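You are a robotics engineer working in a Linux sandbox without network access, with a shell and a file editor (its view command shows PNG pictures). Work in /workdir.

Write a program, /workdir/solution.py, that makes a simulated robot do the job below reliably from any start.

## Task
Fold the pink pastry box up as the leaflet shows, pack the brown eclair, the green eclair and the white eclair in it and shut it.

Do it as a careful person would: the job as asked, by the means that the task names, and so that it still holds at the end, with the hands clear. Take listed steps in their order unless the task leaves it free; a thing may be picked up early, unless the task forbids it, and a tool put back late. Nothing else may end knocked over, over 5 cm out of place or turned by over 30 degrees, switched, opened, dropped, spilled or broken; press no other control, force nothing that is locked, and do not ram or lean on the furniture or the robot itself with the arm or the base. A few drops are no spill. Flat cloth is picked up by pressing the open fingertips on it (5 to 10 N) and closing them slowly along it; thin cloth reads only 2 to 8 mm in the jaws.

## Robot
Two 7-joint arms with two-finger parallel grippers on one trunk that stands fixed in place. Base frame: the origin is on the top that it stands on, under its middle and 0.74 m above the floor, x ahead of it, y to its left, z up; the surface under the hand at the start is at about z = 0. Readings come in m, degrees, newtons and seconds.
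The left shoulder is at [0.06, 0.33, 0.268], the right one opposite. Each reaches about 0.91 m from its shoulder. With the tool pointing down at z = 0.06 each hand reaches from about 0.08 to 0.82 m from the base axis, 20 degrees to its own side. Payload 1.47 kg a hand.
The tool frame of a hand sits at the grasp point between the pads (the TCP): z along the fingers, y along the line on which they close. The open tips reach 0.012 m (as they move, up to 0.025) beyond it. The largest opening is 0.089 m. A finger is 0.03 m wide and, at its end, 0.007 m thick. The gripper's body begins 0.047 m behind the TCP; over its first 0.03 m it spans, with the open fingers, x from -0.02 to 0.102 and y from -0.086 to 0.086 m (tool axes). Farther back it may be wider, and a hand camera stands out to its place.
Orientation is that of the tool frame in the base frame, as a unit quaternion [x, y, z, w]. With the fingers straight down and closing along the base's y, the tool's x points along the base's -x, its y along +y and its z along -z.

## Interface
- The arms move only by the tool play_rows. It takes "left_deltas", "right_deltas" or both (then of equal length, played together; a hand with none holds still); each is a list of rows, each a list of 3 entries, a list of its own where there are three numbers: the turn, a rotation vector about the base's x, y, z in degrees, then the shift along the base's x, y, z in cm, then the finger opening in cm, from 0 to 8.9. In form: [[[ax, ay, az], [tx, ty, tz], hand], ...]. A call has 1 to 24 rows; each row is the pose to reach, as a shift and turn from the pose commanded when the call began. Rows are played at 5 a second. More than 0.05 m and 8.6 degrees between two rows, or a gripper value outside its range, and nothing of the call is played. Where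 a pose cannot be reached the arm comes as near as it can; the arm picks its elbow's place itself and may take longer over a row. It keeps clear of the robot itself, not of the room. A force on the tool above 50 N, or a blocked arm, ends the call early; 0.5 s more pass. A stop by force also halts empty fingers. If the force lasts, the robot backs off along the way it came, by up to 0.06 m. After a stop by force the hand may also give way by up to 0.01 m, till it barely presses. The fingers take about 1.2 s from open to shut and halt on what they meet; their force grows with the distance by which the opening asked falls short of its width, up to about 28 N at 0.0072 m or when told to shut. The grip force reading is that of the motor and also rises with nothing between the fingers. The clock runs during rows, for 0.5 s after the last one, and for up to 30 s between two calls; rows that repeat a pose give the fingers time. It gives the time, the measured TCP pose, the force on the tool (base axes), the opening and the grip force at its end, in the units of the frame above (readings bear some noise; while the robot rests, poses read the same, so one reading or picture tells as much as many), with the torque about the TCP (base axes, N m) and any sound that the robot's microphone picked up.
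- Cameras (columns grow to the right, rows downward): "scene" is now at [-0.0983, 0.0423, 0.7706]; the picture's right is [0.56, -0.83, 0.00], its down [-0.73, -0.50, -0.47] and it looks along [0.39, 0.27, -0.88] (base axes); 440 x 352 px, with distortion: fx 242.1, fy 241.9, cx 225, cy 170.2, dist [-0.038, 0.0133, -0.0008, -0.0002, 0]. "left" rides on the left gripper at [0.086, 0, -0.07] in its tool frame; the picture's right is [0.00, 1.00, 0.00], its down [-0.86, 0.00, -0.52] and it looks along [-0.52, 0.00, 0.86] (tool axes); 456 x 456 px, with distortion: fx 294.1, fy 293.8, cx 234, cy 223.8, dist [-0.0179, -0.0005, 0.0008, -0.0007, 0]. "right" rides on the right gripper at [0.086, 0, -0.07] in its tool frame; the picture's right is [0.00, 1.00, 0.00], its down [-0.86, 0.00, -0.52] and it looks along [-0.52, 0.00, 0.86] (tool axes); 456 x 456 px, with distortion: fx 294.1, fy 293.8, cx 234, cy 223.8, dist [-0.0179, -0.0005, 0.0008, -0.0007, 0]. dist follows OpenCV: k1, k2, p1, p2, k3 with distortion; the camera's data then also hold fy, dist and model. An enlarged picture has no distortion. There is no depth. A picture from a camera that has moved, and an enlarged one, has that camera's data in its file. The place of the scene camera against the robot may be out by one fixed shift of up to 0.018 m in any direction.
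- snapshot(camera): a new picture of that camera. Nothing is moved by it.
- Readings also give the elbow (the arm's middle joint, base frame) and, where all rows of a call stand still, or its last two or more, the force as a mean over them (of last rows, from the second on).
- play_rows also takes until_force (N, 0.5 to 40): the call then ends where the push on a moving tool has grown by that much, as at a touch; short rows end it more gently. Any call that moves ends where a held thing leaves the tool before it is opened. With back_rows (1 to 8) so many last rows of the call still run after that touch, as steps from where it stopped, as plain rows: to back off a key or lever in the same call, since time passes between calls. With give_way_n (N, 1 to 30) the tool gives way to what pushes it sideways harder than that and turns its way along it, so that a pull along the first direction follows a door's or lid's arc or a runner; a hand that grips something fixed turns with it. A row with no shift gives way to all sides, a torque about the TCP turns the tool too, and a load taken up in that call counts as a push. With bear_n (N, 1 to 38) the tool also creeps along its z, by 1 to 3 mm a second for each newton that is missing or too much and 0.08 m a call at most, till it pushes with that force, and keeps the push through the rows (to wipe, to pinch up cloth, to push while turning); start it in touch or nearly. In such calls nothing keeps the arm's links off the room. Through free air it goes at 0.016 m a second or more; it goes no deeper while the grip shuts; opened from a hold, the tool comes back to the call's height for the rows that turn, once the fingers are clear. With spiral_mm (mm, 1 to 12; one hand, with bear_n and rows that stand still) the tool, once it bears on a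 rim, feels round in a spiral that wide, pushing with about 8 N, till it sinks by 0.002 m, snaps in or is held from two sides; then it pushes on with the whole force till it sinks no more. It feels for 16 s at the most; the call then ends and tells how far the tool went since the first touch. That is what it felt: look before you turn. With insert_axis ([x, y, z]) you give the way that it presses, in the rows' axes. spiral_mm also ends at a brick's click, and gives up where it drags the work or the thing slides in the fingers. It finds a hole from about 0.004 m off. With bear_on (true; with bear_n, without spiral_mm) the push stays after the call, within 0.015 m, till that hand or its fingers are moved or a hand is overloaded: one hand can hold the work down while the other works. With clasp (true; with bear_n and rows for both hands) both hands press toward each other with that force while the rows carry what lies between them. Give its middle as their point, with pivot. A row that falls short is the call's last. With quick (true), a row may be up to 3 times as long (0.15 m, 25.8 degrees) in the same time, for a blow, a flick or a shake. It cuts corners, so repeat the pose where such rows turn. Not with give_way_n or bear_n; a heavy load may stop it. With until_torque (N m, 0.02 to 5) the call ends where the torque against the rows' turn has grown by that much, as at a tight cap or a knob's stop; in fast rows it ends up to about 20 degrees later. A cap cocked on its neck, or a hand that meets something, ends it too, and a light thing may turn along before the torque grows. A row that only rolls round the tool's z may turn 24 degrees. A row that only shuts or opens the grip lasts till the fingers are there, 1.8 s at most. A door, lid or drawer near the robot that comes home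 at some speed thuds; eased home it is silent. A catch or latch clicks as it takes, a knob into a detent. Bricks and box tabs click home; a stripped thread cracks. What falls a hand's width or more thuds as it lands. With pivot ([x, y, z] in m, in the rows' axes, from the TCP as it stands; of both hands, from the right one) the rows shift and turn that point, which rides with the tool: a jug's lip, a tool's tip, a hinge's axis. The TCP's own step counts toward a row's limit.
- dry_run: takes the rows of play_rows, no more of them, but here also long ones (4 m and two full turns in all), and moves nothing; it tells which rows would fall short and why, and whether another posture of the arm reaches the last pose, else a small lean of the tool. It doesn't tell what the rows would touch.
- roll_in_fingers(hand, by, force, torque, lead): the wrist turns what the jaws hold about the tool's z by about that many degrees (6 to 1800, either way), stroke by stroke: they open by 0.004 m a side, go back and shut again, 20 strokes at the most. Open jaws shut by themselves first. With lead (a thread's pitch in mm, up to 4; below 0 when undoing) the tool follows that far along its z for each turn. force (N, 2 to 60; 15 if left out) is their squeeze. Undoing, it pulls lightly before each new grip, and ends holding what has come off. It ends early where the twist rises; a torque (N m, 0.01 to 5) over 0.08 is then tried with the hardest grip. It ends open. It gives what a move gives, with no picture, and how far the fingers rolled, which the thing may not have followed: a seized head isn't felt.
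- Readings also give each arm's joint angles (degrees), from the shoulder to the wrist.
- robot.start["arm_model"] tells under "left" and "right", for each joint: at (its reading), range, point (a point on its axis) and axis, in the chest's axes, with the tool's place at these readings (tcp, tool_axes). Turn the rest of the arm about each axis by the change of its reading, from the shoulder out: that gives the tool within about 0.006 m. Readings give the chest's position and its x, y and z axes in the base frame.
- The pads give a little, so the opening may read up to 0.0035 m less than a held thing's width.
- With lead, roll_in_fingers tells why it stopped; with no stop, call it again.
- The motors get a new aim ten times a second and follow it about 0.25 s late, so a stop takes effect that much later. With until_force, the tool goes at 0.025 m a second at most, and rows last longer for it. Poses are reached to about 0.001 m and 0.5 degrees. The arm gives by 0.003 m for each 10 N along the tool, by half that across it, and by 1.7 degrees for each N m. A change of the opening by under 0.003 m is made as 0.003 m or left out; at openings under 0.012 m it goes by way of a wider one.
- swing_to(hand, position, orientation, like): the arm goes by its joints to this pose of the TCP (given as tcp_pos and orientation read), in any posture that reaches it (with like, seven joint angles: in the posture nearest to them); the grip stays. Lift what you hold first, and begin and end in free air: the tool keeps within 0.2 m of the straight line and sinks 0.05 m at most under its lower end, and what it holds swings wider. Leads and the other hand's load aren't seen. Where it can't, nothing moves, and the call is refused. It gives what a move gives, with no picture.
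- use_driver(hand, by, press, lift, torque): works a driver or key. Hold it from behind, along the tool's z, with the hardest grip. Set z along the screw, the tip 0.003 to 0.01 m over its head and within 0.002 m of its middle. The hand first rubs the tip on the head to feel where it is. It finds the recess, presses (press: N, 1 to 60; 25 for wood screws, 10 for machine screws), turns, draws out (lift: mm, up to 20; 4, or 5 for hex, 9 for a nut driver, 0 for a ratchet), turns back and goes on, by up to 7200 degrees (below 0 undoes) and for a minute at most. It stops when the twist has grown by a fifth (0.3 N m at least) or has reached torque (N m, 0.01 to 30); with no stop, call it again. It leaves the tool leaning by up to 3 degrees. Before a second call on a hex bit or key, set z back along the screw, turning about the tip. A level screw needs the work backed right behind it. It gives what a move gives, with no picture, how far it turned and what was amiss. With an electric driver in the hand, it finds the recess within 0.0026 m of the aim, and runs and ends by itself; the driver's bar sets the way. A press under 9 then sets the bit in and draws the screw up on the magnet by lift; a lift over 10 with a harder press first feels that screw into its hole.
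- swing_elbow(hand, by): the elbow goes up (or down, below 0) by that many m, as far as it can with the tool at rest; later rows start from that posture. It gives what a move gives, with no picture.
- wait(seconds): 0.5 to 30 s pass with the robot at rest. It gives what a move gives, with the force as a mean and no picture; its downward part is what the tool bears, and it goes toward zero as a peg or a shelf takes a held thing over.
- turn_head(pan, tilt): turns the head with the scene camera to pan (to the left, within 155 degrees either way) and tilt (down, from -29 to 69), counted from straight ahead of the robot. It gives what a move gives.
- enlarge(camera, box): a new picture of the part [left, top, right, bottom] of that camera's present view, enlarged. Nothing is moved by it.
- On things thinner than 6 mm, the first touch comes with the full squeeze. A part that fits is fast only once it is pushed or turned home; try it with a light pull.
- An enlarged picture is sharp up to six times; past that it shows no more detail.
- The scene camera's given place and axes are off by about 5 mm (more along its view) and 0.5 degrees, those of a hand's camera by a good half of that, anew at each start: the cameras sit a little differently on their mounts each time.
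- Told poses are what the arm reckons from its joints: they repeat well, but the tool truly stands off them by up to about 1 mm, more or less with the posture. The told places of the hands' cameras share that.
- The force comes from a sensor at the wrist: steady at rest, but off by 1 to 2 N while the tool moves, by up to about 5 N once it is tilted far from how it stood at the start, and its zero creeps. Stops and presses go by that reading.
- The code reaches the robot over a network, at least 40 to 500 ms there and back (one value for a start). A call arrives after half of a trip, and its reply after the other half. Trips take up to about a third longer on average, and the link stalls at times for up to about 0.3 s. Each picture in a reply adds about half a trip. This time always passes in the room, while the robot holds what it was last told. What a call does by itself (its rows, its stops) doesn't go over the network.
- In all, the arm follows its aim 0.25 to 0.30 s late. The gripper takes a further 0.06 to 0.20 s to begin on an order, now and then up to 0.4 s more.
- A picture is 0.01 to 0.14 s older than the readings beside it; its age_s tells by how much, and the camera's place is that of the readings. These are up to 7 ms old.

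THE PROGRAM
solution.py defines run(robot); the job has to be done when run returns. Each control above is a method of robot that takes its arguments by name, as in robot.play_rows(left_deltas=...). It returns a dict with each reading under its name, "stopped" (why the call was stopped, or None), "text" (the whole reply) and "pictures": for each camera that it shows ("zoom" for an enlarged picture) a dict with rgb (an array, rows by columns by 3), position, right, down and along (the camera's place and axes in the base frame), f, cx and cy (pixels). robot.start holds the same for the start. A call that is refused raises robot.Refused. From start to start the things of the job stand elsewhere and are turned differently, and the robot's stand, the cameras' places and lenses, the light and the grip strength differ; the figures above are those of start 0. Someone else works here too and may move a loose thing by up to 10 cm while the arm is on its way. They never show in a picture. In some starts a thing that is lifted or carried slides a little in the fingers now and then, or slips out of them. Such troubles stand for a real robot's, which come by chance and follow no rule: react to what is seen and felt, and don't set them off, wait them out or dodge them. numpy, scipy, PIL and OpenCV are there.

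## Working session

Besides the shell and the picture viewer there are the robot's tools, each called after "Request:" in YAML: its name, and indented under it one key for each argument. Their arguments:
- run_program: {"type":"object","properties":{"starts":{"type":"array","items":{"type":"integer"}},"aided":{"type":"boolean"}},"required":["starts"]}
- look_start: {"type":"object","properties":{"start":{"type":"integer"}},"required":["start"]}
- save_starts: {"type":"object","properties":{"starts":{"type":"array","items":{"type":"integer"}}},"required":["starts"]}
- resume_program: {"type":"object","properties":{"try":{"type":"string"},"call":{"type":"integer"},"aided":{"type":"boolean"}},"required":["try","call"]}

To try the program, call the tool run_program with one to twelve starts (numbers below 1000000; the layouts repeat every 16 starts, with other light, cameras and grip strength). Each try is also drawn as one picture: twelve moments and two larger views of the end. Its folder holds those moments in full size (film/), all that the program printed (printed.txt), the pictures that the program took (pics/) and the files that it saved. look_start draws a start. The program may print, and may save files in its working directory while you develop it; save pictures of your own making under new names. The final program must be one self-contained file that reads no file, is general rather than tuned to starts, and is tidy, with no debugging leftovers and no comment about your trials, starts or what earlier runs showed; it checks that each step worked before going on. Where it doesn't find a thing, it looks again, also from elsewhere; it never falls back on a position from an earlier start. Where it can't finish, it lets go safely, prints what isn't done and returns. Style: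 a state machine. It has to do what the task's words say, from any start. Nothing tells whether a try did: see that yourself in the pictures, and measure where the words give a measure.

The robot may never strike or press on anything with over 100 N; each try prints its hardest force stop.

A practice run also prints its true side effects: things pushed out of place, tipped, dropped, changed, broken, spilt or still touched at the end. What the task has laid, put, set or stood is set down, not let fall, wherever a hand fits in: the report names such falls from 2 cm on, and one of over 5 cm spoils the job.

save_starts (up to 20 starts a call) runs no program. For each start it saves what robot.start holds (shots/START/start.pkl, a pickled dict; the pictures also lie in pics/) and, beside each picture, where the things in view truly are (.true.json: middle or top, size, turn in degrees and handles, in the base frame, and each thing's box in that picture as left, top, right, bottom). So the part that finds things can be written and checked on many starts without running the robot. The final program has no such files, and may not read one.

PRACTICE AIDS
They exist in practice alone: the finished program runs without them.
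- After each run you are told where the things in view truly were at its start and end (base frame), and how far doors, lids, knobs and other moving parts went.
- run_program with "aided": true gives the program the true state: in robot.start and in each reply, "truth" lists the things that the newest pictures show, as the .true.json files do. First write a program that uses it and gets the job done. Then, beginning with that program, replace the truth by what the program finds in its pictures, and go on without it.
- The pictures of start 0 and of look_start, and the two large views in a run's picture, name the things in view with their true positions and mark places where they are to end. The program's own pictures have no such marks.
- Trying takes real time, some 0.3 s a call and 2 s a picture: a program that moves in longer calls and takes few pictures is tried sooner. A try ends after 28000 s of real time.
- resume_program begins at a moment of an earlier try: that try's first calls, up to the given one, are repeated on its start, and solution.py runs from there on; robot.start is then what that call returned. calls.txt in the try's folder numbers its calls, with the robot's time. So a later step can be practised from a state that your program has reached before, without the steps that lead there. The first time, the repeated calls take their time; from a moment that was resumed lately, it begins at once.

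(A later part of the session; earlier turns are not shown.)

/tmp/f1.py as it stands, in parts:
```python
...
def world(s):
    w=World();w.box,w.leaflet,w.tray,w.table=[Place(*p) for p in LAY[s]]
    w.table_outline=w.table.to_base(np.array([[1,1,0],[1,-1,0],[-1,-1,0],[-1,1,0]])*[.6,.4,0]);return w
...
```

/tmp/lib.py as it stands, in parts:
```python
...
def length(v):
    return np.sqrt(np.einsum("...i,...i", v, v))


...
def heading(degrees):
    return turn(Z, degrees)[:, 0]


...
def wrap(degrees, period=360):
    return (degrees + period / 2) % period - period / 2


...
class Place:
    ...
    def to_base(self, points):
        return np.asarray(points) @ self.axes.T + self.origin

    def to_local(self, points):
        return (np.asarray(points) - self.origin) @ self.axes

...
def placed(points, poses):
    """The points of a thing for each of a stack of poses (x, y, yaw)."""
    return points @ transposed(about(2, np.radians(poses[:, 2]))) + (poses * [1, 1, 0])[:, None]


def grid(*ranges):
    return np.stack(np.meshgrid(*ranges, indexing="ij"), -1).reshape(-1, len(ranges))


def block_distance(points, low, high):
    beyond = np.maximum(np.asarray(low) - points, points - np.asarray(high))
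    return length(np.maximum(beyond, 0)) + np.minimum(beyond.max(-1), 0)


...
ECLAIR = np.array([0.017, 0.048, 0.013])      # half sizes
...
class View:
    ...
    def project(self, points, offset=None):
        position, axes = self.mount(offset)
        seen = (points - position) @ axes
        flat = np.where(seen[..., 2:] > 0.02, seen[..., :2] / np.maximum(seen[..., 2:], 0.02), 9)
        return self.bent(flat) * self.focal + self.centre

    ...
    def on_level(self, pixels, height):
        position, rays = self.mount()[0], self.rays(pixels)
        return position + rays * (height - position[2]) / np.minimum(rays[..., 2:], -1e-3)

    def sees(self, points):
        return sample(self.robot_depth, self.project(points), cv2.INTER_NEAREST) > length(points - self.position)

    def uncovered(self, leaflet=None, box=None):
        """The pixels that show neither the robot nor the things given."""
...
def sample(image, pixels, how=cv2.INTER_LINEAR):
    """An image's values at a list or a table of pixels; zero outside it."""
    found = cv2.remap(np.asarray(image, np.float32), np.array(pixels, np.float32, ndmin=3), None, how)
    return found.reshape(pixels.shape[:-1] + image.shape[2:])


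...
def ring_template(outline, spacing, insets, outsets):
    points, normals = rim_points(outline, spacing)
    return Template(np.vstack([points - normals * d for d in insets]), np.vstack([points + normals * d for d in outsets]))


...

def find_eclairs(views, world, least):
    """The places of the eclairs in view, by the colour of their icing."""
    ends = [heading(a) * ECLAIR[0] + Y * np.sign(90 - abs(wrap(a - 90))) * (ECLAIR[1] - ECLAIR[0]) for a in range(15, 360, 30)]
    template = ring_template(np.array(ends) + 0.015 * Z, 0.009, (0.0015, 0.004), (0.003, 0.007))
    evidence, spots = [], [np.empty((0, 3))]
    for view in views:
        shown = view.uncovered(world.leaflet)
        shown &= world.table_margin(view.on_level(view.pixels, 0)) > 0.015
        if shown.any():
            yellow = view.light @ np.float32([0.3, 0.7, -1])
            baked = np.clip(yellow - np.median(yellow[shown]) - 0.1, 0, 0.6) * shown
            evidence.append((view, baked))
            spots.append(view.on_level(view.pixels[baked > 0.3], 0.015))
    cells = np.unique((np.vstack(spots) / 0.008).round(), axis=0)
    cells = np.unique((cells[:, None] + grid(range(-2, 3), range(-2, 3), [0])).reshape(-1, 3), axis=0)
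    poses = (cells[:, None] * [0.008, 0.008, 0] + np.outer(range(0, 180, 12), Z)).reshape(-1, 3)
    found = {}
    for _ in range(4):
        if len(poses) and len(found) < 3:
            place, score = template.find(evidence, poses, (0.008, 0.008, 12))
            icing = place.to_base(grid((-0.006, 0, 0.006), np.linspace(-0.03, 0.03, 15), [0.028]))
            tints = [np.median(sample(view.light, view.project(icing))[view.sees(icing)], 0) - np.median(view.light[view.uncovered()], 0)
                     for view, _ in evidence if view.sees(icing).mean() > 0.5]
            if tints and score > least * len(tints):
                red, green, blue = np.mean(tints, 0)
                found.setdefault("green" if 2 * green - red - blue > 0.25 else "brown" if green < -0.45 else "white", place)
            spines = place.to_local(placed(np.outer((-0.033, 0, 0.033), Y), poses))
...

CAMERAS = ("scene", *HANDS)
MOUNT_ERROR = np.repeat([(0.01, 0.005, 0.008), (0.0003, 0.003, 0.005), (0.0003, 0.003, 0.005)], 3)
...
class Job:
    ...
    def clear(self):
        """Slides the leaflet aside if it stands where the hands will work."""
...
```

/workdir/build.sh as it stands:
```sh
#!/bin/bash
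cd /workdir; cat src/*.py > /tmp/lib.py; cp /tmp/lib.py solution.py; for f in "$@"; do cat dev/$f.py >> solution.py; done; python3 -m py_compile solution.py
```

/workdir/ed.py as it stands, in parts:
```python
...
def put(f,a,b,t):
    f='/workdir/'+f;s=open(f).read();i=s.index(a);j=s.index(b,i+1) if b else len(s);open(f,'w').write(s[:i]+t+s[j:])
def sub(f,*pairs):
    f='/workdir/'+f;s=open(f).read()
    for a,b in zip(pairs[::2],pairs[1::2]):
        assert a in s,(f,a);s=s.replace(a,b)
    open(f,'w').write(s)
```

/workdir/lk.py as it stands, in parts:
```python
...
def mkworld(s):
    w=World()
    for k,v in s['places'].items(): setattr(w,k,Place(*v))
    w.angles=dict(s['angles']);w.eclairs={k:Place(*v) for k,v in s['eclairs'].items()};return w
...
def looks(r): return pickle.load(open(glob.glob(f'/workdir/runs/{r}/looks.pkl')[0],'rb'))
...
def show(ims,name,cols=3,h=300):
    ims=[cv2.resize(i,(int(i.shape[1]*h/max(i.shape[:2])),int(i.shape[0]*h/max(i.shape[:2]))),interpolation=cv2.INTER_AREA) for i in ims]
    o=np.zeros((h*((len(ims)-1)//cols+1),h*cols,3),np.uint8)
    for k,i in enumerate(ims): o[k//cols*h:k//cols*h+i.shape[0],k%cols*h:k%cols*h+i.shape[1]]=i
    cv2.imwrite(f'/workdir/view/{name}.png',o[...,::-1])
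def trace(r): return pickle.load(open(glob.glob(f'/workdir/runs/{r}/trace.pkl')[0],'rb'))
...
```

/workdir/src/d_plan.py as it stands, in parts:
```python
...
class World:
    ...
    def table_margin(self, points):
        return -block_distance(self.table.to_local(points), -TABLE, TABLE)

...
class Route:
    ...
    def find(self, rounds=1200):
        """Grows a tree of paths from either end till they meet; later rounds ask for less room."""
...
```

View /workdir/view/a.png

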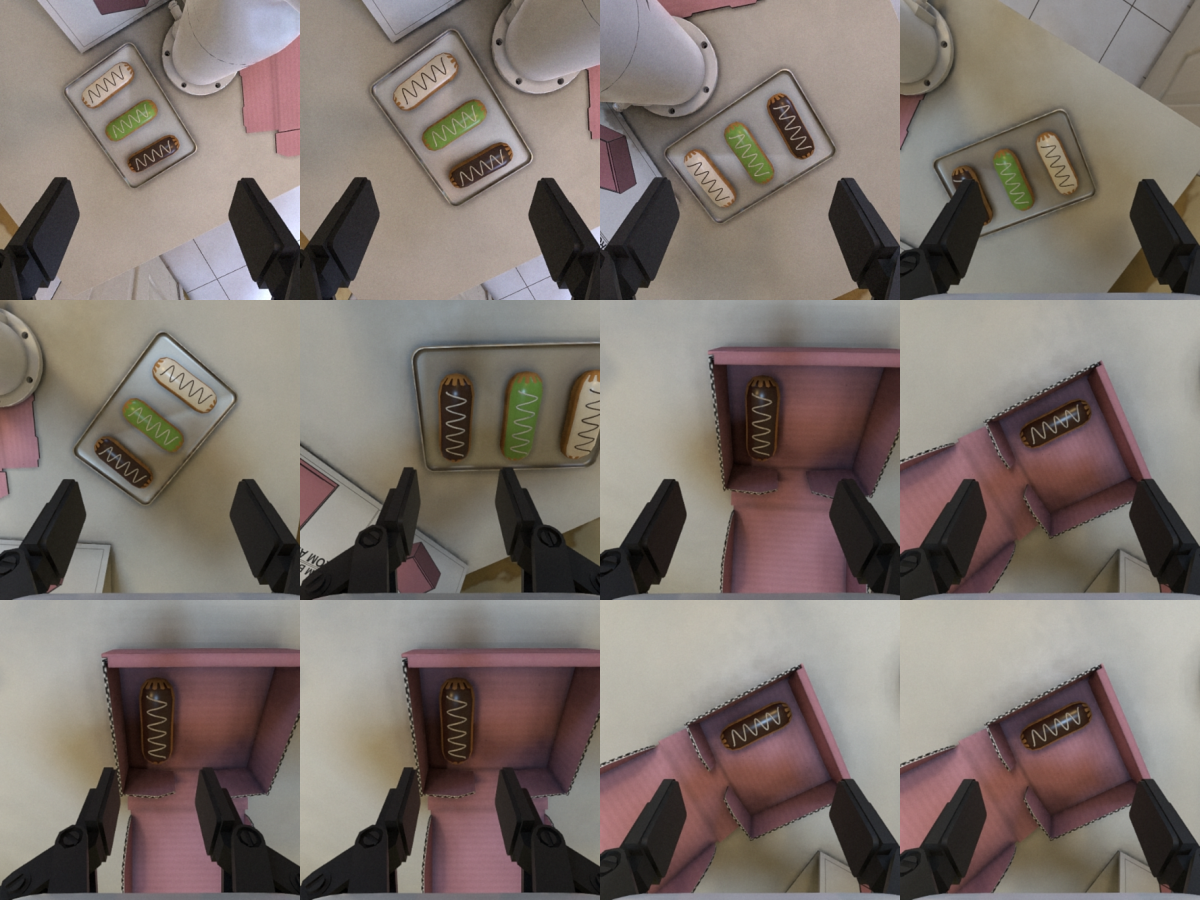

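```bash
cd /workdir; ls runs | tail -32 | tr '\n' ' '; ls runs/*/survey.pkl | wc -l; ls shots | tr '\n' ' '; ./py <<'E'
ims=[]
for r,ks in (('064_start1',(0,1,12)),('064_start4',(0,2,4))):
  l1=[l for l in looks(r) if l['kind']=='eclairs']
  for k in ks:
    l=l1[k];w=mkworld(l['before']);v=V(l['pics'][-1],l['before']['offsets'])
    shown=v.uncovered(w.leaflet)&(w.table_margin(v.on_level(v.pixels,0))>.015)
    y=v.light@np.float32([.3,.7,-1]);b=np.clip(y-np.median(y[shown])-.1,0,.6)
    ims.append(np.uint8(np.stack([b/.6*255,b/.6*255*shown,(~shown)*90],-1)))
show(ims,'a',6,220)
print([ (t['name'],t['centre'],t.get('yaw')) for t in l1[0]['pics'][-1]['truth'] if 'ecl' in t['name'] or 'tray' in t['name']])
E
```

```text
041_start1 042_start1 043_start1 044_start1 045_start1 046_start1 047_start1 048_start1 049_start1 050_start1 051_start1 052_start1 053_start1 054_start1 055_start0 055_start1 055_start4 055_start7 056_start4 057_start4 058_start0 058_start3 058_start4 059_start3 060_start0 060_start3 060_start4 061_start3 062_start4 063_start5 064_start1 064_start4 4
0 1 10 1000 11 12 13 14 16 17 2 23 25 3 31 4 41 47 5 6 7 8 [('eclair', [0.2, 0.502, 0.017], 139.0), ('eclair', [0.148, 0.542, 0.017], 142.0), ('eclair', [0.096, 0.583, 0.017], 145.0), ('eclair tray', [0.148, 0.542, 0.005], 142.0)]
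```

View /workdir/view/a.png

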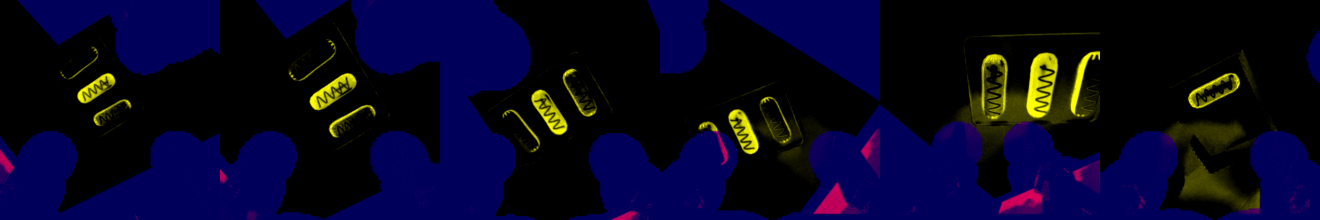

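```bash
cd /workdir; cat ed.py; python3 - <<'E'
from ed import *
put('e_see','def find_eclairs','CAMERAS = (','''def icing_colour(views, place):
    """Green goes by its hue; brown is far darker than the light parts of the picture."""
    icing = place.to_base(grid((-0.006, 0, 0.006), np.linspace(-0.03, 0.03, 25), [0.028]))
    tints = [np.median(sample(view.light, view.project(icing))[view.sees(icing)], 0) - np.percentile(view.light, 80)
             for view in views if view.sees(icing).mean() > 0.5]
    red, green, blue = np.mean(tints or [0 * X], 0)
    DBG.append((red,green,blue))
    return "brown" if green < -0.8 else "green" if 2 * green - red - blue > 0.3 else "white", len(tints)

DBG=[]
def find_eclairs(views, world, least):
    """The places of the eclairs in view, by the colour of their icing. Pastry is yellower than what is around it."""
    ends = [heading(a) * ECLAIR[0] + Y * np.sign(90 - abs(wrap(a - 90))) * (ECLAIR[1] - ECLAIR[0]) for a in range(15, 360, 30)]
    template = ring_template(np.array(ends) + 0.015 * Z, 0.009, (0.0015, 0.004), (0.003, 0.007))
    evidence, spots = [], [np.empty((0, 3))]
    for view in views:
        shown = view.uncovered(world.leaflet) & (world.table_margin(view.on_level(view.pixels, 0)) > 0.015)
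        yellow = view.light @ np.float32([0.3, 0.7, -1])
        ground = ndimage.grey_opening(ndimage.gaussian_filter(yellow, 2), int(0.045 * view.focal[0] / view.position[2]))
        evidence.append((view, np.clip(yellow - ground - 0.1, 0, 0.6) * shown))
        spots.append(view.on_level(view.pixels[evidence[-1][1] > 0.3], 0.015))
    cells = np.unique((np.vstack(spots) / 0.008).round(), axis=0)
    cells = np.unique((cells[:, None] + grid(range(-2, 3), range(-2, 3), [0])).reshape(-1, 3), axis=0)
    poses = (cells[:, None] * [0.008, 0.008, 0] + np.outer(range(0, 180, 12), Z)).reshape(-1, 3)
    found = {}
    for _ in range(4):
        if len(poses):
            place, score = template.find(evidence, poses, (0.008, 0.008, 12))
            colour, count = icing_colour(views, place)
            DBG[-1]=(place,score,colour,count,DBG[-1])
            if count and score > least * count:
                found.setdefault(colour, place)
            spines = place.to_local(placed(np.outer((-0.033, 0, 0.033), Y), poses))
            poses = poses[block_distance(spines, -0.033 * Y, 0.033 * Y).min(1) > 0.027]
    return found


''')
E
./build.sh k; cat > /tmp/te.py <<'E'
rows=[]
for r in sorted(glob.glob('runs/0[56]*/looks.pkl')):
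  r=r.split('/')[1]
  for k,l in enumerate(x for x in looks(r) if x['kind']=='eclairs'):
    if not l['pics'] or l['pics'][-1]['camera']=='scene' or not l['pics'][-1]['truth']: continue
    w=mkworld(l['before']);p=l['pics'][-1];v=V(p,l['before']['offsets']);DBG.clear();find_eclairs([v],w,.15)
    T=[t for t in p['truth'] if t['name']=='eclair']
    for pl,s,c,n,(R,G,B) in DBG:
        if not n: continue
        d=[length(pl.origin[:2]-t['centre'][:2]) for t in T]+[9];i=np.argmin(d)
        rows.append((d[i]<.012,c,s,G,2*G-R-B,d[i]*1e3,wrap(pl.yaw-T[i]['yaw'],180) if d[i]<.012 else 0,f'{r}.{k}',T[i].get('colour') if d[i]<.012 else None))
for ok in (True,False):
  for c in ('brown','green','white'):
    a=np.array([x[2:7] for x in rows if x[0]==ok and x[1]==c])
    if len(a): print(ok,c,len(a),a.min(0).round(2),a.max(0).round(2),set(x[-1] for x in rows if x[0]==ok and x[1]==c))
print([(x[7],round(x[2],2),round(x[5])) for x in rows if not x[0] and x[2]>.09],[(x[7],x[1],round(x[2],2)) for x in rows if x[0] and x[2]<.2])
print(T)
E
./py < /tmp/te.py
```

```text
"""ed.put(file,start,end,text): replace from marker start up to marker end (None = EOF)"""
def put(f,a,b,t):
    f='/workdir/'+f;s=open(f).read();i=s.index(a);j=s.index(b,i+1) if b else len(s);open(f,'w').write(s[:i]+t+s[j:])
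def sub(f,*pairs):
    f='/workdir/'+f;s=open(f).read()
    for a,b in zip(pairs[::2],pairs[1::2]):
        assert a in s,(f,a);s=s.replace(a,b)
    open(f,'w').write(s)Traceback (most recent call last):
  File "<stdin>", line 2, in <module>
  File "/workdir/ed.py", line 3, in put
    f='/workdir/'+f;s=open(f).read();i=s.index(a);j=s.index(b,i+1) if b else len(s);open(f,'w').write(s[:i]+t+s[j:])
                      ~~~~^^^
FileNotFoundError: [Errno 2] No such file or directory: '/workdir/e_see'
Traceback (most recent call last):
  File "/tmp/_s.py", line 7, in <module>
    w=mkworld(l['before']);p=l['pics'][-1];v=V(p,l['before']['offsets']);DBG.clear();find_eclairs([v],w,.15)
                                                                         ^^^
NameError: name 'DBG' is not defined
```

```bash
cd /workdir; sed -i "s#f='/workdir/'+f;#f='/workdir/'+f if '.' in f else __import__('glob').glob(f'/workdir/src/{f}*.py')[0];#" ed.py; python3 - <<'E'
from ed import *
sub('e','def find_eclairs','''def icing_colour(views, place):
    """The colour, and how many views show it. Green goes by its hue; brown is far darker than the picture."""
    icing = place.to_base(grid((-0.006, 0, 0.006), np.linspace(-0.03, 0.03, 25), [0.028]))
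    tints = [np.median(sample(view.light, view.project(icing))[view.sees(icing)], 0) - np.percentile(view.light, 80)
             for view in views if view.sees(icing).mean() > 0.5]
    red, green, blue = np.mean(tints or [0 * X], 0)
    DBG.append((red,green,blue))
    return "green" if 2 * green - red - blue > 0.3 and green > red else "brown" if green < -0.8 else "white", len(tints)

DBG=[]

def find_eclairs''','of their icing."""','of their icing. Pastry is yellower than what is around it."""')
put('e','        shown = view.uncovered(world.leaflet)\n','    cells = np.unique((np.vstack','''        shown = view.uncovered(world.leaflet) & (world.table_margin(view.on_level(view.pixels, 0)) > 0.015)
        yellow = view.light @ np.float32([0.3, 0.7, -1])
        ground = ndimage.grey_opening(ndimage.gaussian_filter(yellow, 2), int(0.045 * view.focal[0] / view.position[2]))
        baked = np.clip(yellow - ground - 0.1, 0, 0.6) * shown
        evidence.append((view, baked))
        spots.append(view.on_level(view.pixels[baked > 0.3], 0.015))
''')
put('e','        if len(poses) and len(found) < 3','            spines =','''        if len(poses):
            place, score = template.find(evidence, poses, (0.008, 0.008, 12))
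            colour, count = icing_colour(views, place)
            DBG[-1]=(place,score,colour,count,DBG[-1])
            if count and score > least * count:
                found.setdefault(colour, place)
''')
E
./build.sh k; time ./py < /tmp/te.py
```

```text
True brown 39 [ 0.24 -1.47 -0.25  0.5  -2.  ] [ 0.53 -0.86  0.14  3.82  1.75] {None}
True green 27 [ 0.44 -0.36  0.57  0.75 -2.5 ] [ 0.59 -0.03  0.89  3.35  0.5 ] {None}
True white 35 [ 0.08 -0.8  -0.15  0.56 -3.38] [0.52 0.24 0.13 8.   1.38] {None}
False brown 53 [ 0.02 -2.1  -0.57 22.87  0.  ] [  0.16  -0.81  -0.   140.98   0.  ] {None}
False white 49 [ 0.01 -0.79 -0.47 15.66  0.  ] [  0.14   0.02   0.47 230.44   0.  ] {None}
[('058_start3.0', 0.1, 31), ('060_start3.0', 0.11, 29), ('060_start4.3', 0.13, 37), ('060_start4.4', 0.14, 40), ('064_start4.0', 0.09, 23), ('064_start4.3', 0.12, 27), ('064_start4.3', 0.09, 30), ('064_start4.4', 0.12, 29), ('064_start4.5', 0.13, 27), ('064_start4.6', 0.12, 27), ('064_start4.7', 0.12, 30), ('064_start4.8', 0.12, 30), ('064_start4.8', 0.09, 28), ('064_start4.9', 0.11, 29), ('064_start4.9', 0.11, 35), ('064_start4.10', 0.1, 29), ('064_start4.11', 0.13, 28), ('064_start4.12', 0.09, 39), ('064_start4.13', 0.1, 29), ('064_start4.14', 0.1, 29), ('064_start4.15', 0.14, 25), ('064_start4.15', 0.1, 29), ('064_start4.16', 0.14, 25), ('064_start4.16', 0.1, 29), ('064_start4.17', 0.11, 32), ('064_start4.18', 0.11, 29), ('064_start4.20', 0.09, 30), ('064_start4.21', 0.13, 28), ('064_start4.22', 0.1, 29), ('064_start4.23', 0.15, 24), ('064_start4.23', 0.1, 28), ('064_start4.24', 0.15, 24), ('064_start4.24', 0.1, 28), ('064_start4.25', 0.16, 23), ('064_start4.25', 0.11, 26), ('064_start4.26', 0.12, 28), ('064_start4.26', 0.1, 29), ('064_start4.27', 0.13, 29)] [('058_start0.0', 'white', 0.19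), ('060_start0.0', 'white', 0.19), ('060_start4.0', 'white', 0.08), ('064_start1.0', 'white', 0.14), ('064_start1.1', 'white', 0.16), ('064_start1.2', 'white', 0.15), ('064_start1.3', 'white', 0.16), ('064_start1.4', 'white', 0.15), ('064_start1.5', 'white', 0.16), ('064_start1.6', 'white', 0.14), ('064_start1.7', 'white', 0.16), ('064_start1.8', 'white', 0.16), ('064_start1.9', 'white', 0.16), ('064_start1.10', 'white', 0.16), ('064_start1.11', 'white', 0.16), ('064_start1.12', 'white', 0.19), ('064_start4.0', 'white', 0.1)]
[{'name': 'eclair', 'centre': [0.245, 0.148, 0.016], 'size': [0.034, 0.096, 0.026], 'yaw': 56.0, 'tilt': 0, 'foot_top_z': [0.003, 0.029]}, {'name': 'eclair', 'centre': [0.096, 0.583, 0.017], 'size': [0.034, 0.096, 0.026], 'yaw': 145.0, 'tilt': 0, 'foot_top_z': [0.004, 0.03]}]
real	0m14.937s
user	0m14.542s
sys	0m0.566s
```

```bash
cd /workdir; python3 - <<'E'
from ed import *
put('e','def icing_colour','CAMERAS = (','''def pastry_places(views, world):
    """Up to five places that may hold an eclair, the likeliest first: pastry is yellower than what is around it."""
    ends = [heading(a) * ECLAIR[0] + Y * np.sign(90 - abs(wrap(a - 90))) * (ECLAIR[1] - ECLAIR[0]) for a in range(15, 360, 30)]
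    template = ring_template(np.array(ends) + 0.015 * Z, 0.009, (0.0015, 0.004), (0.003, 0.007))
    evidence, spots = [], [np.empty((0, 3))]
    for view in views:
        shown = view.uncovered(world.leaflet) & (world.table_margin(view.on_level(view.pixels, 0)) > 0.015)
        yellow = view.light @ np.float32([0.3, 0.7, -1])
        ground = ndimage.grey_opening(ndimage.gaussian_filter(yellow, 2), int(0.045 * view.focal[0] / view.position[2]))
        baked = np.clip(yellow - ground - 0.1, 0, 0.6) * shown
        evidence.append((view, baked))
        spots.append(view.on_level(view.pixels[baked > 0.3], 0.015))
    cells = np.unique((np.vstack(spots) / 0.008).round(), axis=0)
    cells = np.unique((cells[:, None] + grid(range(-2, 3), range(-2, 3), [0])).reshape(-1, 3), axis=0)
    poses = (cells[:, None] * [0.008, 0.008, 0] + np.outer(range(0, 180, 12), Z)).reshape(-1, 3)
    places = []
    while len(poses) and len(places) < 5:
        place, score = template.find(evidence, poses, (0.008, 0.008, 12))
        if score < 0.05:
            break
        place.score=score
        places.append(place)
        spines = place.to_local(placed(np.outer((-0.033, 0, 0.033), Y), poses))
        poses = poses[block_distance(spines, -0.033 * Y, 0.033 * Y).min(1) > 0.027]
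    return places


def icing_colour(view, place):
    """None unless the piped zigzag shows there; it is dark on the white eclair and light on the others."""
    icing = place.to_base(grid((-0.004, 0, 0.004), np.linspace(-0.03, 0.03, 60), [0.028])).reshape(3, -1, 3)
    light = sample(view.light, view.project(icing))[:, view.sees(icing).all(0)]
    if light.shape[1] < 30:
        return None
    piping = light[..., 2] - ndimage.median_filter(light[..., 2], (1, 13))
    red, green, _ = np.median(light, (0, 1))
    place.f=(np.abs(piping).mean(1).min(),piping.mean()/np.abs(piping).mean(),green-red,green-np.percentile(view.light,80))
    if np.abs(piping).mean(1).min() < 0.0:
        return None
    return "green" if green > red + 0.05 else "brown" if piping.mean() > 0 else "white"


''')
E
./build.sh k; cat > /tmp/te.py <<'E'
rows=[]
for r in sorted(glob.glob('runs/0[56]*/looks.pkl')):
  r=r.split('/')[1]
  for k,l in enumerate(x for x in looks(r) if x['kind']=='eclairs'):
    if not l['pics'] or l['pics'][-1]['camera']=='scene' or not l['pics'][-1]['truth']: continue
    w=mkworld(l['before']);p=l['pics'][-1];v=V(p,l['before']['offsets'])
    T=[t for t in p['truth'] if t['name']=='eclair']
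    for pl in pastry_places([v],w):
        c=icing_colour(v,pl)
        if not c: continue
        d=[length(pl.origin[:2]-t['centre'][:2]) for t in T]+[9];i=np.argmin(d)
        rows.append((d[i]<.012,c,f'{r}.{k}',pl.score,*pl.f,d[i]*1e3))
for ok in (True,False):
  for c in ('brown','green','white'):
    a=np.array([x[3:] for x in rows if x[0]==ok and x[1]==c])
    if len(a): print(ok,c,len(a),a.min(0).round(3),a.max(0).round(3))
E
./py < /tmp/te.py
```

```text
True brown 48 [ 0.236  0.087  0.178 -0.4   -1.456  0.5  ] [ 0.53   0.396  0.621 -0.056 -0.516  3.816]
True green 27 [ 0.44   0.051  0.137  0.075 -0.344  0.75 ] [ 0.587  0.187  0.413  0.226 -0.018  3.354]
True white 26 [ 0.082  0.096 -0.783 -0.123 -0.146  0.559] [ 0.292  0.144 -0.442 -0.031  0.235  8.004]
False brown 27 [ 0.054  0.003  0.001 -0.677 -2.11  22.871] [ 0.157  0.036  0.444 -0.113 -0.332 77.318]
False white 60 [ 0.052  0.003 -0.871 -0.71  -2.173 15.662] [ 0.153  0.073 -0.002  0.005 -0.052 76.799]
```

```bash
cd /workdir; python3 - <<'E'
from ed import *
sub('e',"place.f=(np.abs(piping).mean(1).min(),","f=np.abs(np.fft.rfft(piping-piping.mean(),240))/piping.shape[1];place.f=(np.abs(piping).mean(1).min(),np.percentile(ndimage.maximum_filter1d(np.abs(piping),13),25),")
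E
./build.sh k; ./py < /tmp/te.py
```

```text
True brown 48 [ 0.236  0.087  0.3    0.178 -0.4   -1.456  0.5  ] [ 0.53   0.396  1.144  0.621 -0.056 -0.516  3.816]
True green 27 [ 0.44   0.051  0.18   0.137  0.075 -0.344  0.75 ] [ 0.587  0.187  0.518  0.413  0.226 -0.018  3.354]
True white 26 [ 0.082  0.096  0.355 -0.783 -0.123 -0.146  0.559] [ 0.292  0.144  0.584 -0.442 -0.031  0.235  8.004]
False brown 27 [ 0.054  0.003  0.005  0.001 -0.677 -2.11  22.871] [ 0.157  0.036  0.092  0.444 -0.113 -0.332 77.318]
False white 60 [ 0.052  0.003  0.    -0.871 -0.71  -2.173 15.662] [ 0.153  0.073  0.106 -0.002  0.005 -0.052 76.799]
```

```bash
cd /workdir; cat src/f_fold.py
```

```text
# ---------------------------------------------------------------- holding and folding

ABOVE_WALLS = 0.075
EDGE_PUSH = 19


def standing_on(spots, tool, gap, normal=Z):
    """The TCP that puts the foremost part of the fingertips on a spot of a surface."""
    corners = np.array([(x * FINGER_HALF_WIDTH, y * (gap / 2 + FINGER_THICKNESS), tip_reach(gap))
                        for x in (-1, 1) for y in (-1, 1)]) @ tool.T
    return np.asarray(spots) - corners[corners @ normal < (corners @ normal).min() + 1e-4].mean(0)


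def track(box, points, tools, gaps):
    """Rows for Rig.play from poses in the box frame."""
    count = len(points)
    return list(zip(box.to_base(points), box.axes @ np.broadcast_to(tools, (count, 3, 3)), np.broadcast_to(gaps, count)))


class Crease:
    """A panel's crease in the box frame, with the panel itself unfolded."""

    def __init__(self, name, angles):
        panel = PANELS[name]
        axes, shift = panel_frames(angles)[panel.parent]
        self.pivot = axes @ panel.pivot + shift
        self.outward, self.axis, self.up = axes @ panel.outward, axes @ panel.axis, axes @ Z

    def at(self, radius, degrees, behind=CARD / 2):
        """A point on the outer face of the panel folded that far."""
        c, s = np.cos(np.radians(degrees)), np.sin(np.radians(degrees))
        return self.pivot + self.outward * (radius * c + behind * s) + self.up * (radius * s - behind * c)


def touch_down(rig, hand, point):
    """Lowers the hand to where it should touch; tells how much higher it did."""
    rig.through(hand, point + 0.005 * Z)
    if not rig.through(hand, point - 0.005 * Z, step=0.001, until_force=2):
        return 0
    return rig.aim[hand][0][2] - point[2]


def bear(rig, hand, push):
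    """Pushes with a force and keeps pushing; gives how far the arm is strained by it."""
    strain = rig.give(hand) @ push
    rig.shift(hand, 0 * Z, rows=int(length(push) / 2.5), bear_n=float(push @ unit(strain)), bear_on=True,
              insert_axis=unit(strain).tolist())
    return strain


class Pressing:
    """Holds the box down with shut fingers on one of the spots, upright or leaning away from the work."""

    def __init__(self, spots, away, force, leans=(20, 35)):
        self.spots, self.away, self.force, self.leans = spots, away, force, leans

    def ways(self, angles):
        leans = [(0, 0)] + [(lean, self.away + t) for lean in self.leans for t in (-60, 0, 60)]
        ways = []
        for spot, (lean, toward), yaw in itertools.product(self.spots, leans, range(0, 360, 45)):
            tool = pointing_down(toward + yaw, lean, toward)
            point = standing_on([*spot, CARD][:3], tool, 0)
            ways.append(Way([point + tool[:, 2] * ABOVE_WALLS / tool[2, 2], point], tool, 0.0, lean / 100, point))
        return ways

    def hold(self, rig, box, hand, way):
        touch_down(rig, hand, box.to_base(way.points[-1]))
        self.strain = bear(rig, hand, -self.force * (Z + 0.15 * heading(box.yaw + self.away)))

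    def let_go(self, rig, box, hand, way):
        eased = rig.aim[hand][0] - self.strain
        rig.through(hand, [eased, eased + 0.015 * Z], rows=2)
        rig.aim[hand] = rig.pose(hand)
        rig.through(hand, box.to_base(way.points[0]))


class Squaring:
    """Presses both back ears down with open fingers, which draws the sides upright."""

    # finger gap and height of the tips, in mm
    STAGES = np.array([(88, 80), (88, 70), (88, 61), (75, 55), (62, 50), (54, 46), (54, 44), (54, 44)]) / 1000

    def ways(self, angles):
        ways = []
        for yaw, lean in itertools.product((90, 270), (0, 10, 20)):
            tool = pointing_down(yaw, lean, 90)
            path = np.array([[0, 0.07, z] - tool[:, 2] * tip_reach(gap) for gap, z in self.STAGES])
            ways.append(Way(path[[0, -1]], tool, self.STAGES[0, 0], lean / 50, path=path))
        return ways

    def hold(self, rig, box, hand, way):
        rig.play({hand: track(box, way.path, way.tool, self.STAGES[:, 0])})

    def let_go(self, rig, box, hand, way):
        rig.through(hand, box.to_base(way.points[0]), step=0.008)


class Raising:
    """Lifts a flat panel by friction on its cut edge, then folds it past upright so that it stays."""

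    def __init__(self, name, over, alongs, press=0):
        self.name, self.over, self.alongs, self.press = name, over, alongs, press
        self.crease = Crease(name, {})
        self.reach = PANELS[name].depth
        self.radius = self.reach - 0.006

    def ways(self, angles):
        crease, ways = self.crease, []
        out = bearing(crease.outward)
        for along, yaw, lean in itertools.product(self.alongs, (0, 180), (0, -20, 20)):
            tool = pointing_down(out + yaw, lean, out + 90)
            offset = standing_on(crease.outward * FINGER_HALF_WIDTH, tool, 0) + crease.axis * along
            start = crease.at(self.reach + 0.01, 0)
            end = crease.at(self.reach + 0.01, self.over * 0.47)
            spots = [start + ABOVE_WALLS * Z, start, crease.at(self.radius, 45), crease.at(self.radius, 90),
                     crease.at(self.radius, self.over), end + 0.025 * Z]
            ways.append(Way(spots + offset, tool, 0.0, abs(lean) / 60, crease.at(-0.02, 0) + crease.axis * along,
                            offset=offset, thrust=crease.outward))
        return ways

    def feel_edge(self, rig, box, hand, way):
        """Touches the table and the edge; gives the map from card points to TCP points."""
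        error = Z * (touch_down(rig, hand, box.to_base(way.points[1])) - 0.0002)
        edge, outward = box.to_base(self.crease.at(self.reach, 0) + way.offset) + error, box.axes @ self.crease.outward
        rig.through(hand, box.to_base(way.points[1]) + error + 0.0007 * Z)
        for _ in range(3):
            touched = rig.through(hand, edge - 0.006 * outward + 0.0006 * Z, box.axes @ way.tool, step=0.001, until_force=2.5)
            early = (rig.aim[hand][0] - edge) @ outward
            if early < 0.0025:
                break
        error = error + outward * early * touched
        return lambda points: box.to_base(points + way.offset) + error

    def squeezed_arc(self, rig, box, hand, crease, reach, push=EDGE_PUSH):
        """The first 48 degrees of the edge's way, with the push that makes it follow."""
        give = box.axes.T @ rig.give(hand) @ box.axes
        return [crease.at(reach, a) + give @ (push * (crease.at(0, a) - crease.at(1, a)) - Z * (a == 0))
                for a in (0, 0, 0, 5, 12, 21, 30, 39, 48)]

    def do(self, rig, box, hand, way):
        place = self.feel_edge(rig, box, hand, way)
        path = self.squeezed_arc(rig, box, hand, self.crease, self.reach)
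        path += [self.crease.at(self.radius - 0.002 * (a < 70 or a > 125), a) for a in (*np.linspace(57, self.over, 12), self.over)]
        if self.press:
            give = box.axes.T @ rig.give(hand) @ box.axes
            push = give @ (self.crease.at(0, self.over, 0) - self.crease.at(0, self.over, self.press))
            path += [path[-1] + push * share for share in (0.4, 0.8, 1, 1)]
        rig.through(hand, place(path))
        self.withdraw(rig, box, hand, way, place)

    def withdraw(self, rig, box, hand, way, place):
        path = [self.crease.at(self.radius, a) for a in np.linspace(self.over, self.over * 0.47, 6)[1:]]
        path.append(self.crease.at(self.reach + 0.01, self.over * 0.47))
        rig.through(hand, [*place(path), box.to_base(way.points[-1])])


class RaisingFront(Raising):
    """The front wall hangs behind two more creases: its edge is first bent off the table."""

    def __init__(self):
        super().__init__("front wall", 103, (0,))
        self.reach, self.radius = 0.108, 0.089

    def do(self, rig, box, hand, way):
        place = self.feel_edge(rig, box, hand, way)
        top = Crease("wall top", {})
        top.pivot = top.pivot - 0.0035 * Y
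        path = self.squeezed_arc(rig, box, hand, top, 0.0525)
        path += [top.at(0.045, 56), top.at(0.045, 56), top.at(0.07, 45), top.at(0.062, 2), top.at(0.062, 2)]
        rig.through(hand, place(path))
        lift = [self.crease.at(0.102, a) - 0.012 * Z for a in np.linspace(8, 80, 12)]
        curl = [Y * y + Z * z for y, z in ((-0.055, 0.09), (-0.04, 0.087), (-0.028, 0.078), (-0.024, 0.067))]
        rig.through(hand, place(lift + curl + curl[-1:]), step=0.008)
        rig.through(hand, place(curl[::-1] + [Y * -0.115 + Z * 0.085, Y * -0.115 + Z * 0.12]))


def lid_frame(back, lid=0):
    return panel_frames({"back wall": back, "lid": lid})["lid"]


class Lifting:
    """Takes the lid by a wing and swings it off the table with the back wall."""

    name = "back wall"
    GAP = 0.024

    def ways(self, angles):
        ways = []
        for word, yaw, lean in itertools.product(HANDS, (90, 270), (22, 35, 48)):
            wing = Crease(word + " lid wing", {})
            tool = turn(wing.axis, 8) @ pointing_down(yaw, lean, 90)
            point = wing.at(0.026, 97, 0) + 0.01 * Y - tool[:, 2] * tip_reach(0)
            poses = [(axes @ point + shift, axes @ tool) for axes, shift in map(lid_frame, np.linspace(0, 60, 16))]
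            keys = [(point + 0.05 * Z, tool), *poses[::3], (poses[-1][0] + 0.02 * Z, poses[-1][1])]
            ways.append(Way(*zip(*keys), self.GAP, poses=poses))
        return ways

    def do(self, rig, box, hand, way):
        rig.through(hand, box.to_base(way.points[1]))
        rig.grip(hand, 0)
        rig.play({hand: track(box, *zip(*way.poses), 0.0)})
        rig.grip(hand, self.GAP)
        rig.through(hand, box.to_base(way.points[-1]))


def on_panel(name, angles, radius, tool):
    """The TCP that puts shut fingertips on the middle line of a panel's outer face."""
    axes, shift = panel_frames(angles)[name]
    return standing_on(axes @ (PANELS[name].pivot + radius * Y - CARD / 2 * Z) + shift, tool, 0, -axes[:, 2])


class Pushing:
    """Gets under the end of the lid and pushes the back wall upright."""

    name = "back wall"
    # angles of the back wall and the lid, and where on the lid the finger bears
    STAGES = [(50, 3, 0.115), (68, 5, 0.114), (85, 8, 0.112), (90, 18, 0.11)]

    def tools(self):
        return [pointing_down(*choice) for choice in itertools.product(range(0, 360, 90), (20, 35, 48), (55, 90, 125))]

    def paths(self, angles):
        under = min(angles["back wall"] + 0.7 * angles["lid"] - 6, 36)
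        stages = [(under, 0, 0.145), (under, 0, 0.118), (under / 2 + 25, 0, 0.116)] + self.STAGES
        for tool in self.tools():
            path = np.array([on_panel("lid", {"back wall": back, "lid": lid}, radius, tool) for back, lid, radius in stages])
            wedge = under + np.degrees(np.arctan2(-tool[1, 2], -tool[2, 2]))
            if wedge > 42 and path[1, 2] > standing_on(0.002 * Z, tool, 0)[2]:
                yield tool, path

    def ways(self, angles):
        return [Way([path[0] - 0.06 * tool[:, 2], *path[::2], path[3] - 0.05 * tool[:, 2]], tool, 0.0, abs(tool[0, 2]), path=path)
                for tool, path in self.paths(angles)]

    def do(self, rig, box, hand, way):
        rig.through(hand, box.to_base([*way.path, *way.path[:2:-1], way.points[-1]]), step=0.012)


class Shutting(Pushing):
    """Pushes the lid over, then spans its crease: one finger presses, the other backs the box."""

    name = "lid"
    STAGES = Pushing.STAGES + [(90, 32, 0.102), (90, 45, 0.094), (90, 57, 0.084)]
    GAP = 0.085

    def tools(self):
        return [pointing_down(yaw, 33, 90) for yaw in (0, 180)]

    def astride(self, tool, lid):
        across = np.cross(X, tool[:, 2]) * self.GAP / 2
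        ahead = 2 * across[1] - CARD
        height = (CARD / 2 + ahead * np.cos(np.radians(lid))) / np.sin(np.radians(lid))
        return Crease("lid", {"back wall": 90}).pivot - ahead * Y + height * Z + across - tool[:, 2] * tip_reach(self.GAP)

    def ways(self, angles):
        return [Way([path[0] - 0.06 * tool[:, 2], *path[::2], *(self.astride(tool, lid) for lid in (64, 92, 55))],
                    tool, 0.0, path=path) for tool, path in self.paths(angles)]


class Tucking(Pressing):
    """Holds the front wall down while the lid comes over, then bends the flap in behind it."""

    # angles of the lid and the flap, and where on the flap the finger bears
    BEND = [(64, 30, 0.034), (64, 45, 0.034), (64, 60, 0.033), (64, 74, 0.031), (64, 88, 0.029), (64, 102, 0.027),
            (64, 116, 0.026)]
    LEAD = [(lid, 118, 0.026) for lid in (66, 68, 70, 72, 74, 75)]

    GAP = 0.017

    def __init__(self):
        super().__init__([(0, -0.066, 0.046)], 90, 12)

    def hold(self, rig, box, hand, way):
        rig.through(hand, box.to_base(way.points[-1] + 0.006 * Z))
        rig.through(hand, box.to_base(way.points[-1] - 0.008 * Z), step=0.002, until_force=4)
        self.strain = bear(rig, hand, -self.force * Z)

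    def let_go(self, rig, box, hand, way):
        """Comes off the wall and out from under the flap."""
        free = way.points[-1] + 0.007 * Z
        out = free - 0.04 * Y + 0.02 * Z
        rig.through(hand, [rig.aim[hand][0] - self.strain, *box.to_base([free, out])], rows=2)
        rig.through(hand, box.to_base(out * [1, 1, 0] + (way.path[0] + 0.01) * Z), gap=0.0)

    def on_flap(self, tool, lid, flap, wanted):
        """As near to the flap's edge as the front wall lets the finger come."""
        for radius in np.arange(wanted, 0.016, -0.001):
            point = on_panel("lid flap", {"back wall": 90, "lid": lid, "lid flap": flap}, radius, tool)
            if point[2] > standing_on(0.057 * Z, tool, 0)[2]:
                return point
        return None

    def ways(self, angles):
        ways = []
        for yaw, lean, toward in itertools.product((0, 180), (54,), (-90, -100, -80)):
            tool = pointing_down(yaw, lean, toward)
            point = self.spots[0] - tool[:, 2] * tip_reach(self.GAP)
            path = [self.on_flap(tool, *stage) for stage in self.BEND + self.LEAD]
            if path[-1] is not None:
                ways.append(Way([point - 0.07 * tool[:, 2], point], tool, self.GAP, abs(toward + 90) / 30, path=np.array(path)))
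        return ways


class Sweeping:
    """Swings an ear of a raised side inward with an upright finger."""

    def __init__(self, name, over=135):
        self.name, self.over = name, over

    def path(self, angles, tool, degrees):
        panel = PANELS[self.name]
        side, inward = Crease(panel.parent, {}), -PANELS[panel.parent].outward
        points = []
        for a, height in zip(np.radians(degrees), np.interp(degrees, (60, 130), (0.028, 0.012))):
            hinge = side.at(height, angles[panel.parent], 0) * X + panel.pivot * Y + 0.012 * Z
            ahead = inward * np.cos(a) - panel.outward * np.sin(a)
            girth = np.abs(ahead @ tool[:, :2]) @ [FINGER_HALF_WIDTH, 0.008] + CARD / 2
            points.append(hinge + 0.036 * (panel.outward * np.cos(a) + inward * np.sin(a)) - ahead * girth)
        return np.array(points) - tool[:, 2] * tip_reach(0)

    def ways(self, angles):
        ways = []
        for yaw in range(0, 360, 30):
            tool = pointing_down(yaw)
            path = self.path(angles, tool, [angles[self.name] - 30, 50, self.over, 65])
            lift = (ABOVE_WALLS - 0.005) * Z
            ways.append(Way([path[0] + lift, *path, path[-1] + lift], tool, 0.0, angles=dict(angles)))
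        return ways

    def do(self, rig, box, hand, way):
        sweep = [*np.linspace(way.angles[self.name] - 30, self.over, 12), *np.linspace(self.over, 65, 5)]
        rig.through(hand, box.to_base([*self.path(way.angles, way.tool, sweep), way.points[-1]]), step=0.025)


class Rolling:
    """Rolls the inner wall over the ears, then takes the double wall between the fingers."""

    name = "inner wall"
    # y of the inner pad, finger gap and height of the tips, in mm
    STAGES = np.array([(-145, 0, 120), (-145, 0, 80), (-120, 0, 84), (-87, 0, 96), (-67, 0, 96), (-49, 0, 92),
                       (-42, 0, 85), (-41, 0, 74), (-40, 0, 60), (-37, 45, 60), (-38, 37, 48), (-43, 29, 36),
                       (-49, 22, 28), (-55, 16, 22), (-62, 8, 22), (-62, 8, 22)]) / 1000

    def ways(self, angles):
        y, gap, z = self.STAGES.T
        ways = []
        for yaw, x in ((0, 0.035), (180, -0.035)):
            path = np.stack([x + 0 * y, y - gap / 2, z + tip_reach(gap)], 1)
            ways.append(Way(path[[0, 1, 5, -1]], pointing_down(yaw), 0.0, path=path))
        return ways

    def do(self, rig, box, hand, way):
        stages = np.column_stack([way.path, self.STAGES[:, 1]])
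        rows = np.vstack([np.linspace(a, b, int(length(b - a) / 0.007) + 2)[1:] for a, b in zip(stages, stages[1:])])
        rig.play({hand: track(box, rows[:, :3], way.tool, rows[:, 3])})

    def let_go(self, rig, box, hand, way):
        rig.grip(hand, 0.03)
        rig.shift(hand, 0.06 * Z)


class Seating:
    """Presses on top of the double wall till its tabs click into the floor."""

    def ways(self, angles):
        ways = []
        for x, lean, off, yaw in itertools.product((-0.064, 0.064), (25, 38), (0, 25), range(0, 360, 90)):
            toward = off if x > 0 else 180 - off
            tool = pointing_down(toward + yaw, lean, toward)
            point = standing_on([x, -0.064, 0.055], tool, 0)
            ways.append(Way([point + 0.03 * Z, point], tool, 0.0, (lean + off) / 100))
        return ways

    def do(self, rig, box, hand, way):
        point = box.to_base(way.points[-1])
        rig.through(hand, point + 0.008 * Z)
        rig.through(hand, [point - rig.give(hand) @ Z * 36] * 2, step=0.003)
        rig.through(hand, [point, box.to_base(way.points[0])])
```

```bash
cd /workdir; ./py <<'E'
for r,a,b in (('064_start1',319,323),('064_start4',64,69)):
  for n,name,k,x in trace(r):
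    if a<=n<=b and name in('swing_to','refused'):
        h=k['hand'];print(n,name[:3],h[0],np.round(k['like']),np.round(np.array(x[h+'_joint angles'])-k['like']))
  e=[np.abs(np.array(x[k['hand']+'_joint angles'])-k['like']).max() for n,name,k,x in trace(r) if name=='swing_to'];print(len(e),np.sort(e)[-8:].round(1),sum(t[1]=='refused' for t in trace(r)))
print([x for n,name,k,x in trace(r) if x.get('heard')][0]['text'][-200:])
E
sed -n 1,200p src/b_arm.py | grep -n 'def \|^[A-Z_]* =' 
```

```text
321 swi l [ 45.   8.  48. 110. -38.  69. -71.] [-2.  0.  2. -0. -1.  0.  0.]
322 swi l [ 71.  -6.  17.  81.   5.  55. -62.] [-2. -0.  2. -0.  0.  0. -0.]
323 swi l [ 84.   0. -15.  89.  14.  49. -36.] [-25.  -0.  25.   0.   0.   0.  -0.]
127 [ 3.8  3.9  5.   6.   7.6  8.5 13.4 25.3] 0
66 swi r [ 22.   2.  53. 127.  12.  38.  24.] [-4.  0.  4.  0. -1. -0.  0.]
67 swi r [ 37.  23.  29. 113. -15.  48.  76.] [-0.  0.  0. -0. -0.  0.  0.]
68 swi l [  36.  -30.    5.   92.   31.   87. -124.] [-1.  0.  0. -1.  0.  1.  0.]
69 swi l [  55.  -34.   10.  109.   62.   44. -103.] [ -48.   24.   26.  -38. -172. -109.  181.]
174 [  6.    6.    6.1   6.5   8.    9.5  13.3 181.5] 2
t the tool's z of: [140.0, -210.0]
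chest position: [-0.0001, 0.0, 0.2681]
chest axes: [[1.0, 0.0, 0.0002], [0.0, 1.0, 0.0002], [-0.0002, -0.0002, 1.0]]
head pan, tilt: [40.7, 68.7]
heard: click, click
4:SHOULDER = {"left": np.array([0.06, 0.33, 0.268]), "right": np.array([0.06, -0.33, 0.268])}
5:JOINT_SIGN = {"left": np.array([-1.0, 1, -1, 1, -1, 1, -1]), "right": np.ones(7)}
6:JOINT_LOW = np.array([-175.0, -116, -175, -3, -175, -95, -175])
7:JOINT_HIGH = np.array([175.0, 118, 175, 181, 175, 178, 175])
8:UPPER_ARM = np.array([0.0525, 0, 0.293])
9:FOREARM = np.array([-0.0775, 0, 0.3425])
10:WRIST_TO_TCP = np.array([-0.076, 0, 0.2468])
11:JOINT_STIFFNESS = np.array([1500, 1500, 600, 600, 600, 600, 600])
12:FINGER_HALF_WIDTH = 0.015
13:FINGER_THICKNESS = 0.0055
16:ARM_HULL = [
26:ARM_LINK = np.array([link for link, _, _, _, n in ARM_HULL for _ in range(n)])
27:ARM_CENTRE = np.vstack([np.linspace(a, b, n) for _, a, b, _, n in ARM_HULL]) / 1000
28:HAND_RADIUS = [37, 37, 40, 40, 24, 14, 29, 17, 17, 15, 15, 15, 15]
29:RADIUS = np.array([r for _, _, _, r, n in ARM_HULL for _ in range(n)] + HAND_RADIUS) / 1000
30:LINK = np.concatenate([ARM_LINK, np.full(len(HAND_RADIUS), 7)])
31:ROOMY = RADIUS + 0.008 * (LINK < 7)    # the robot keeps its arms farther apart than its hands
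32:MOVING = slice(4, None)
33:PALM = slice(len(ARM_LINK), -4)
34:FINGERS = slice(-4, None)
37:def tip_reach(gap):
42:def hand_centres(gap):
53:    def __init__(self, hand, joints):
67:    def jacobian(self):
72:    def give(self):
77:    def spheres(self, gap):
84:def joint_margin(joints):
88:def solve_postures(hand, points, tools, step=8):
111:def follow(hand, joints, points, tools):
127:def hull_gap(a, radius_a, b, radius_b):
```

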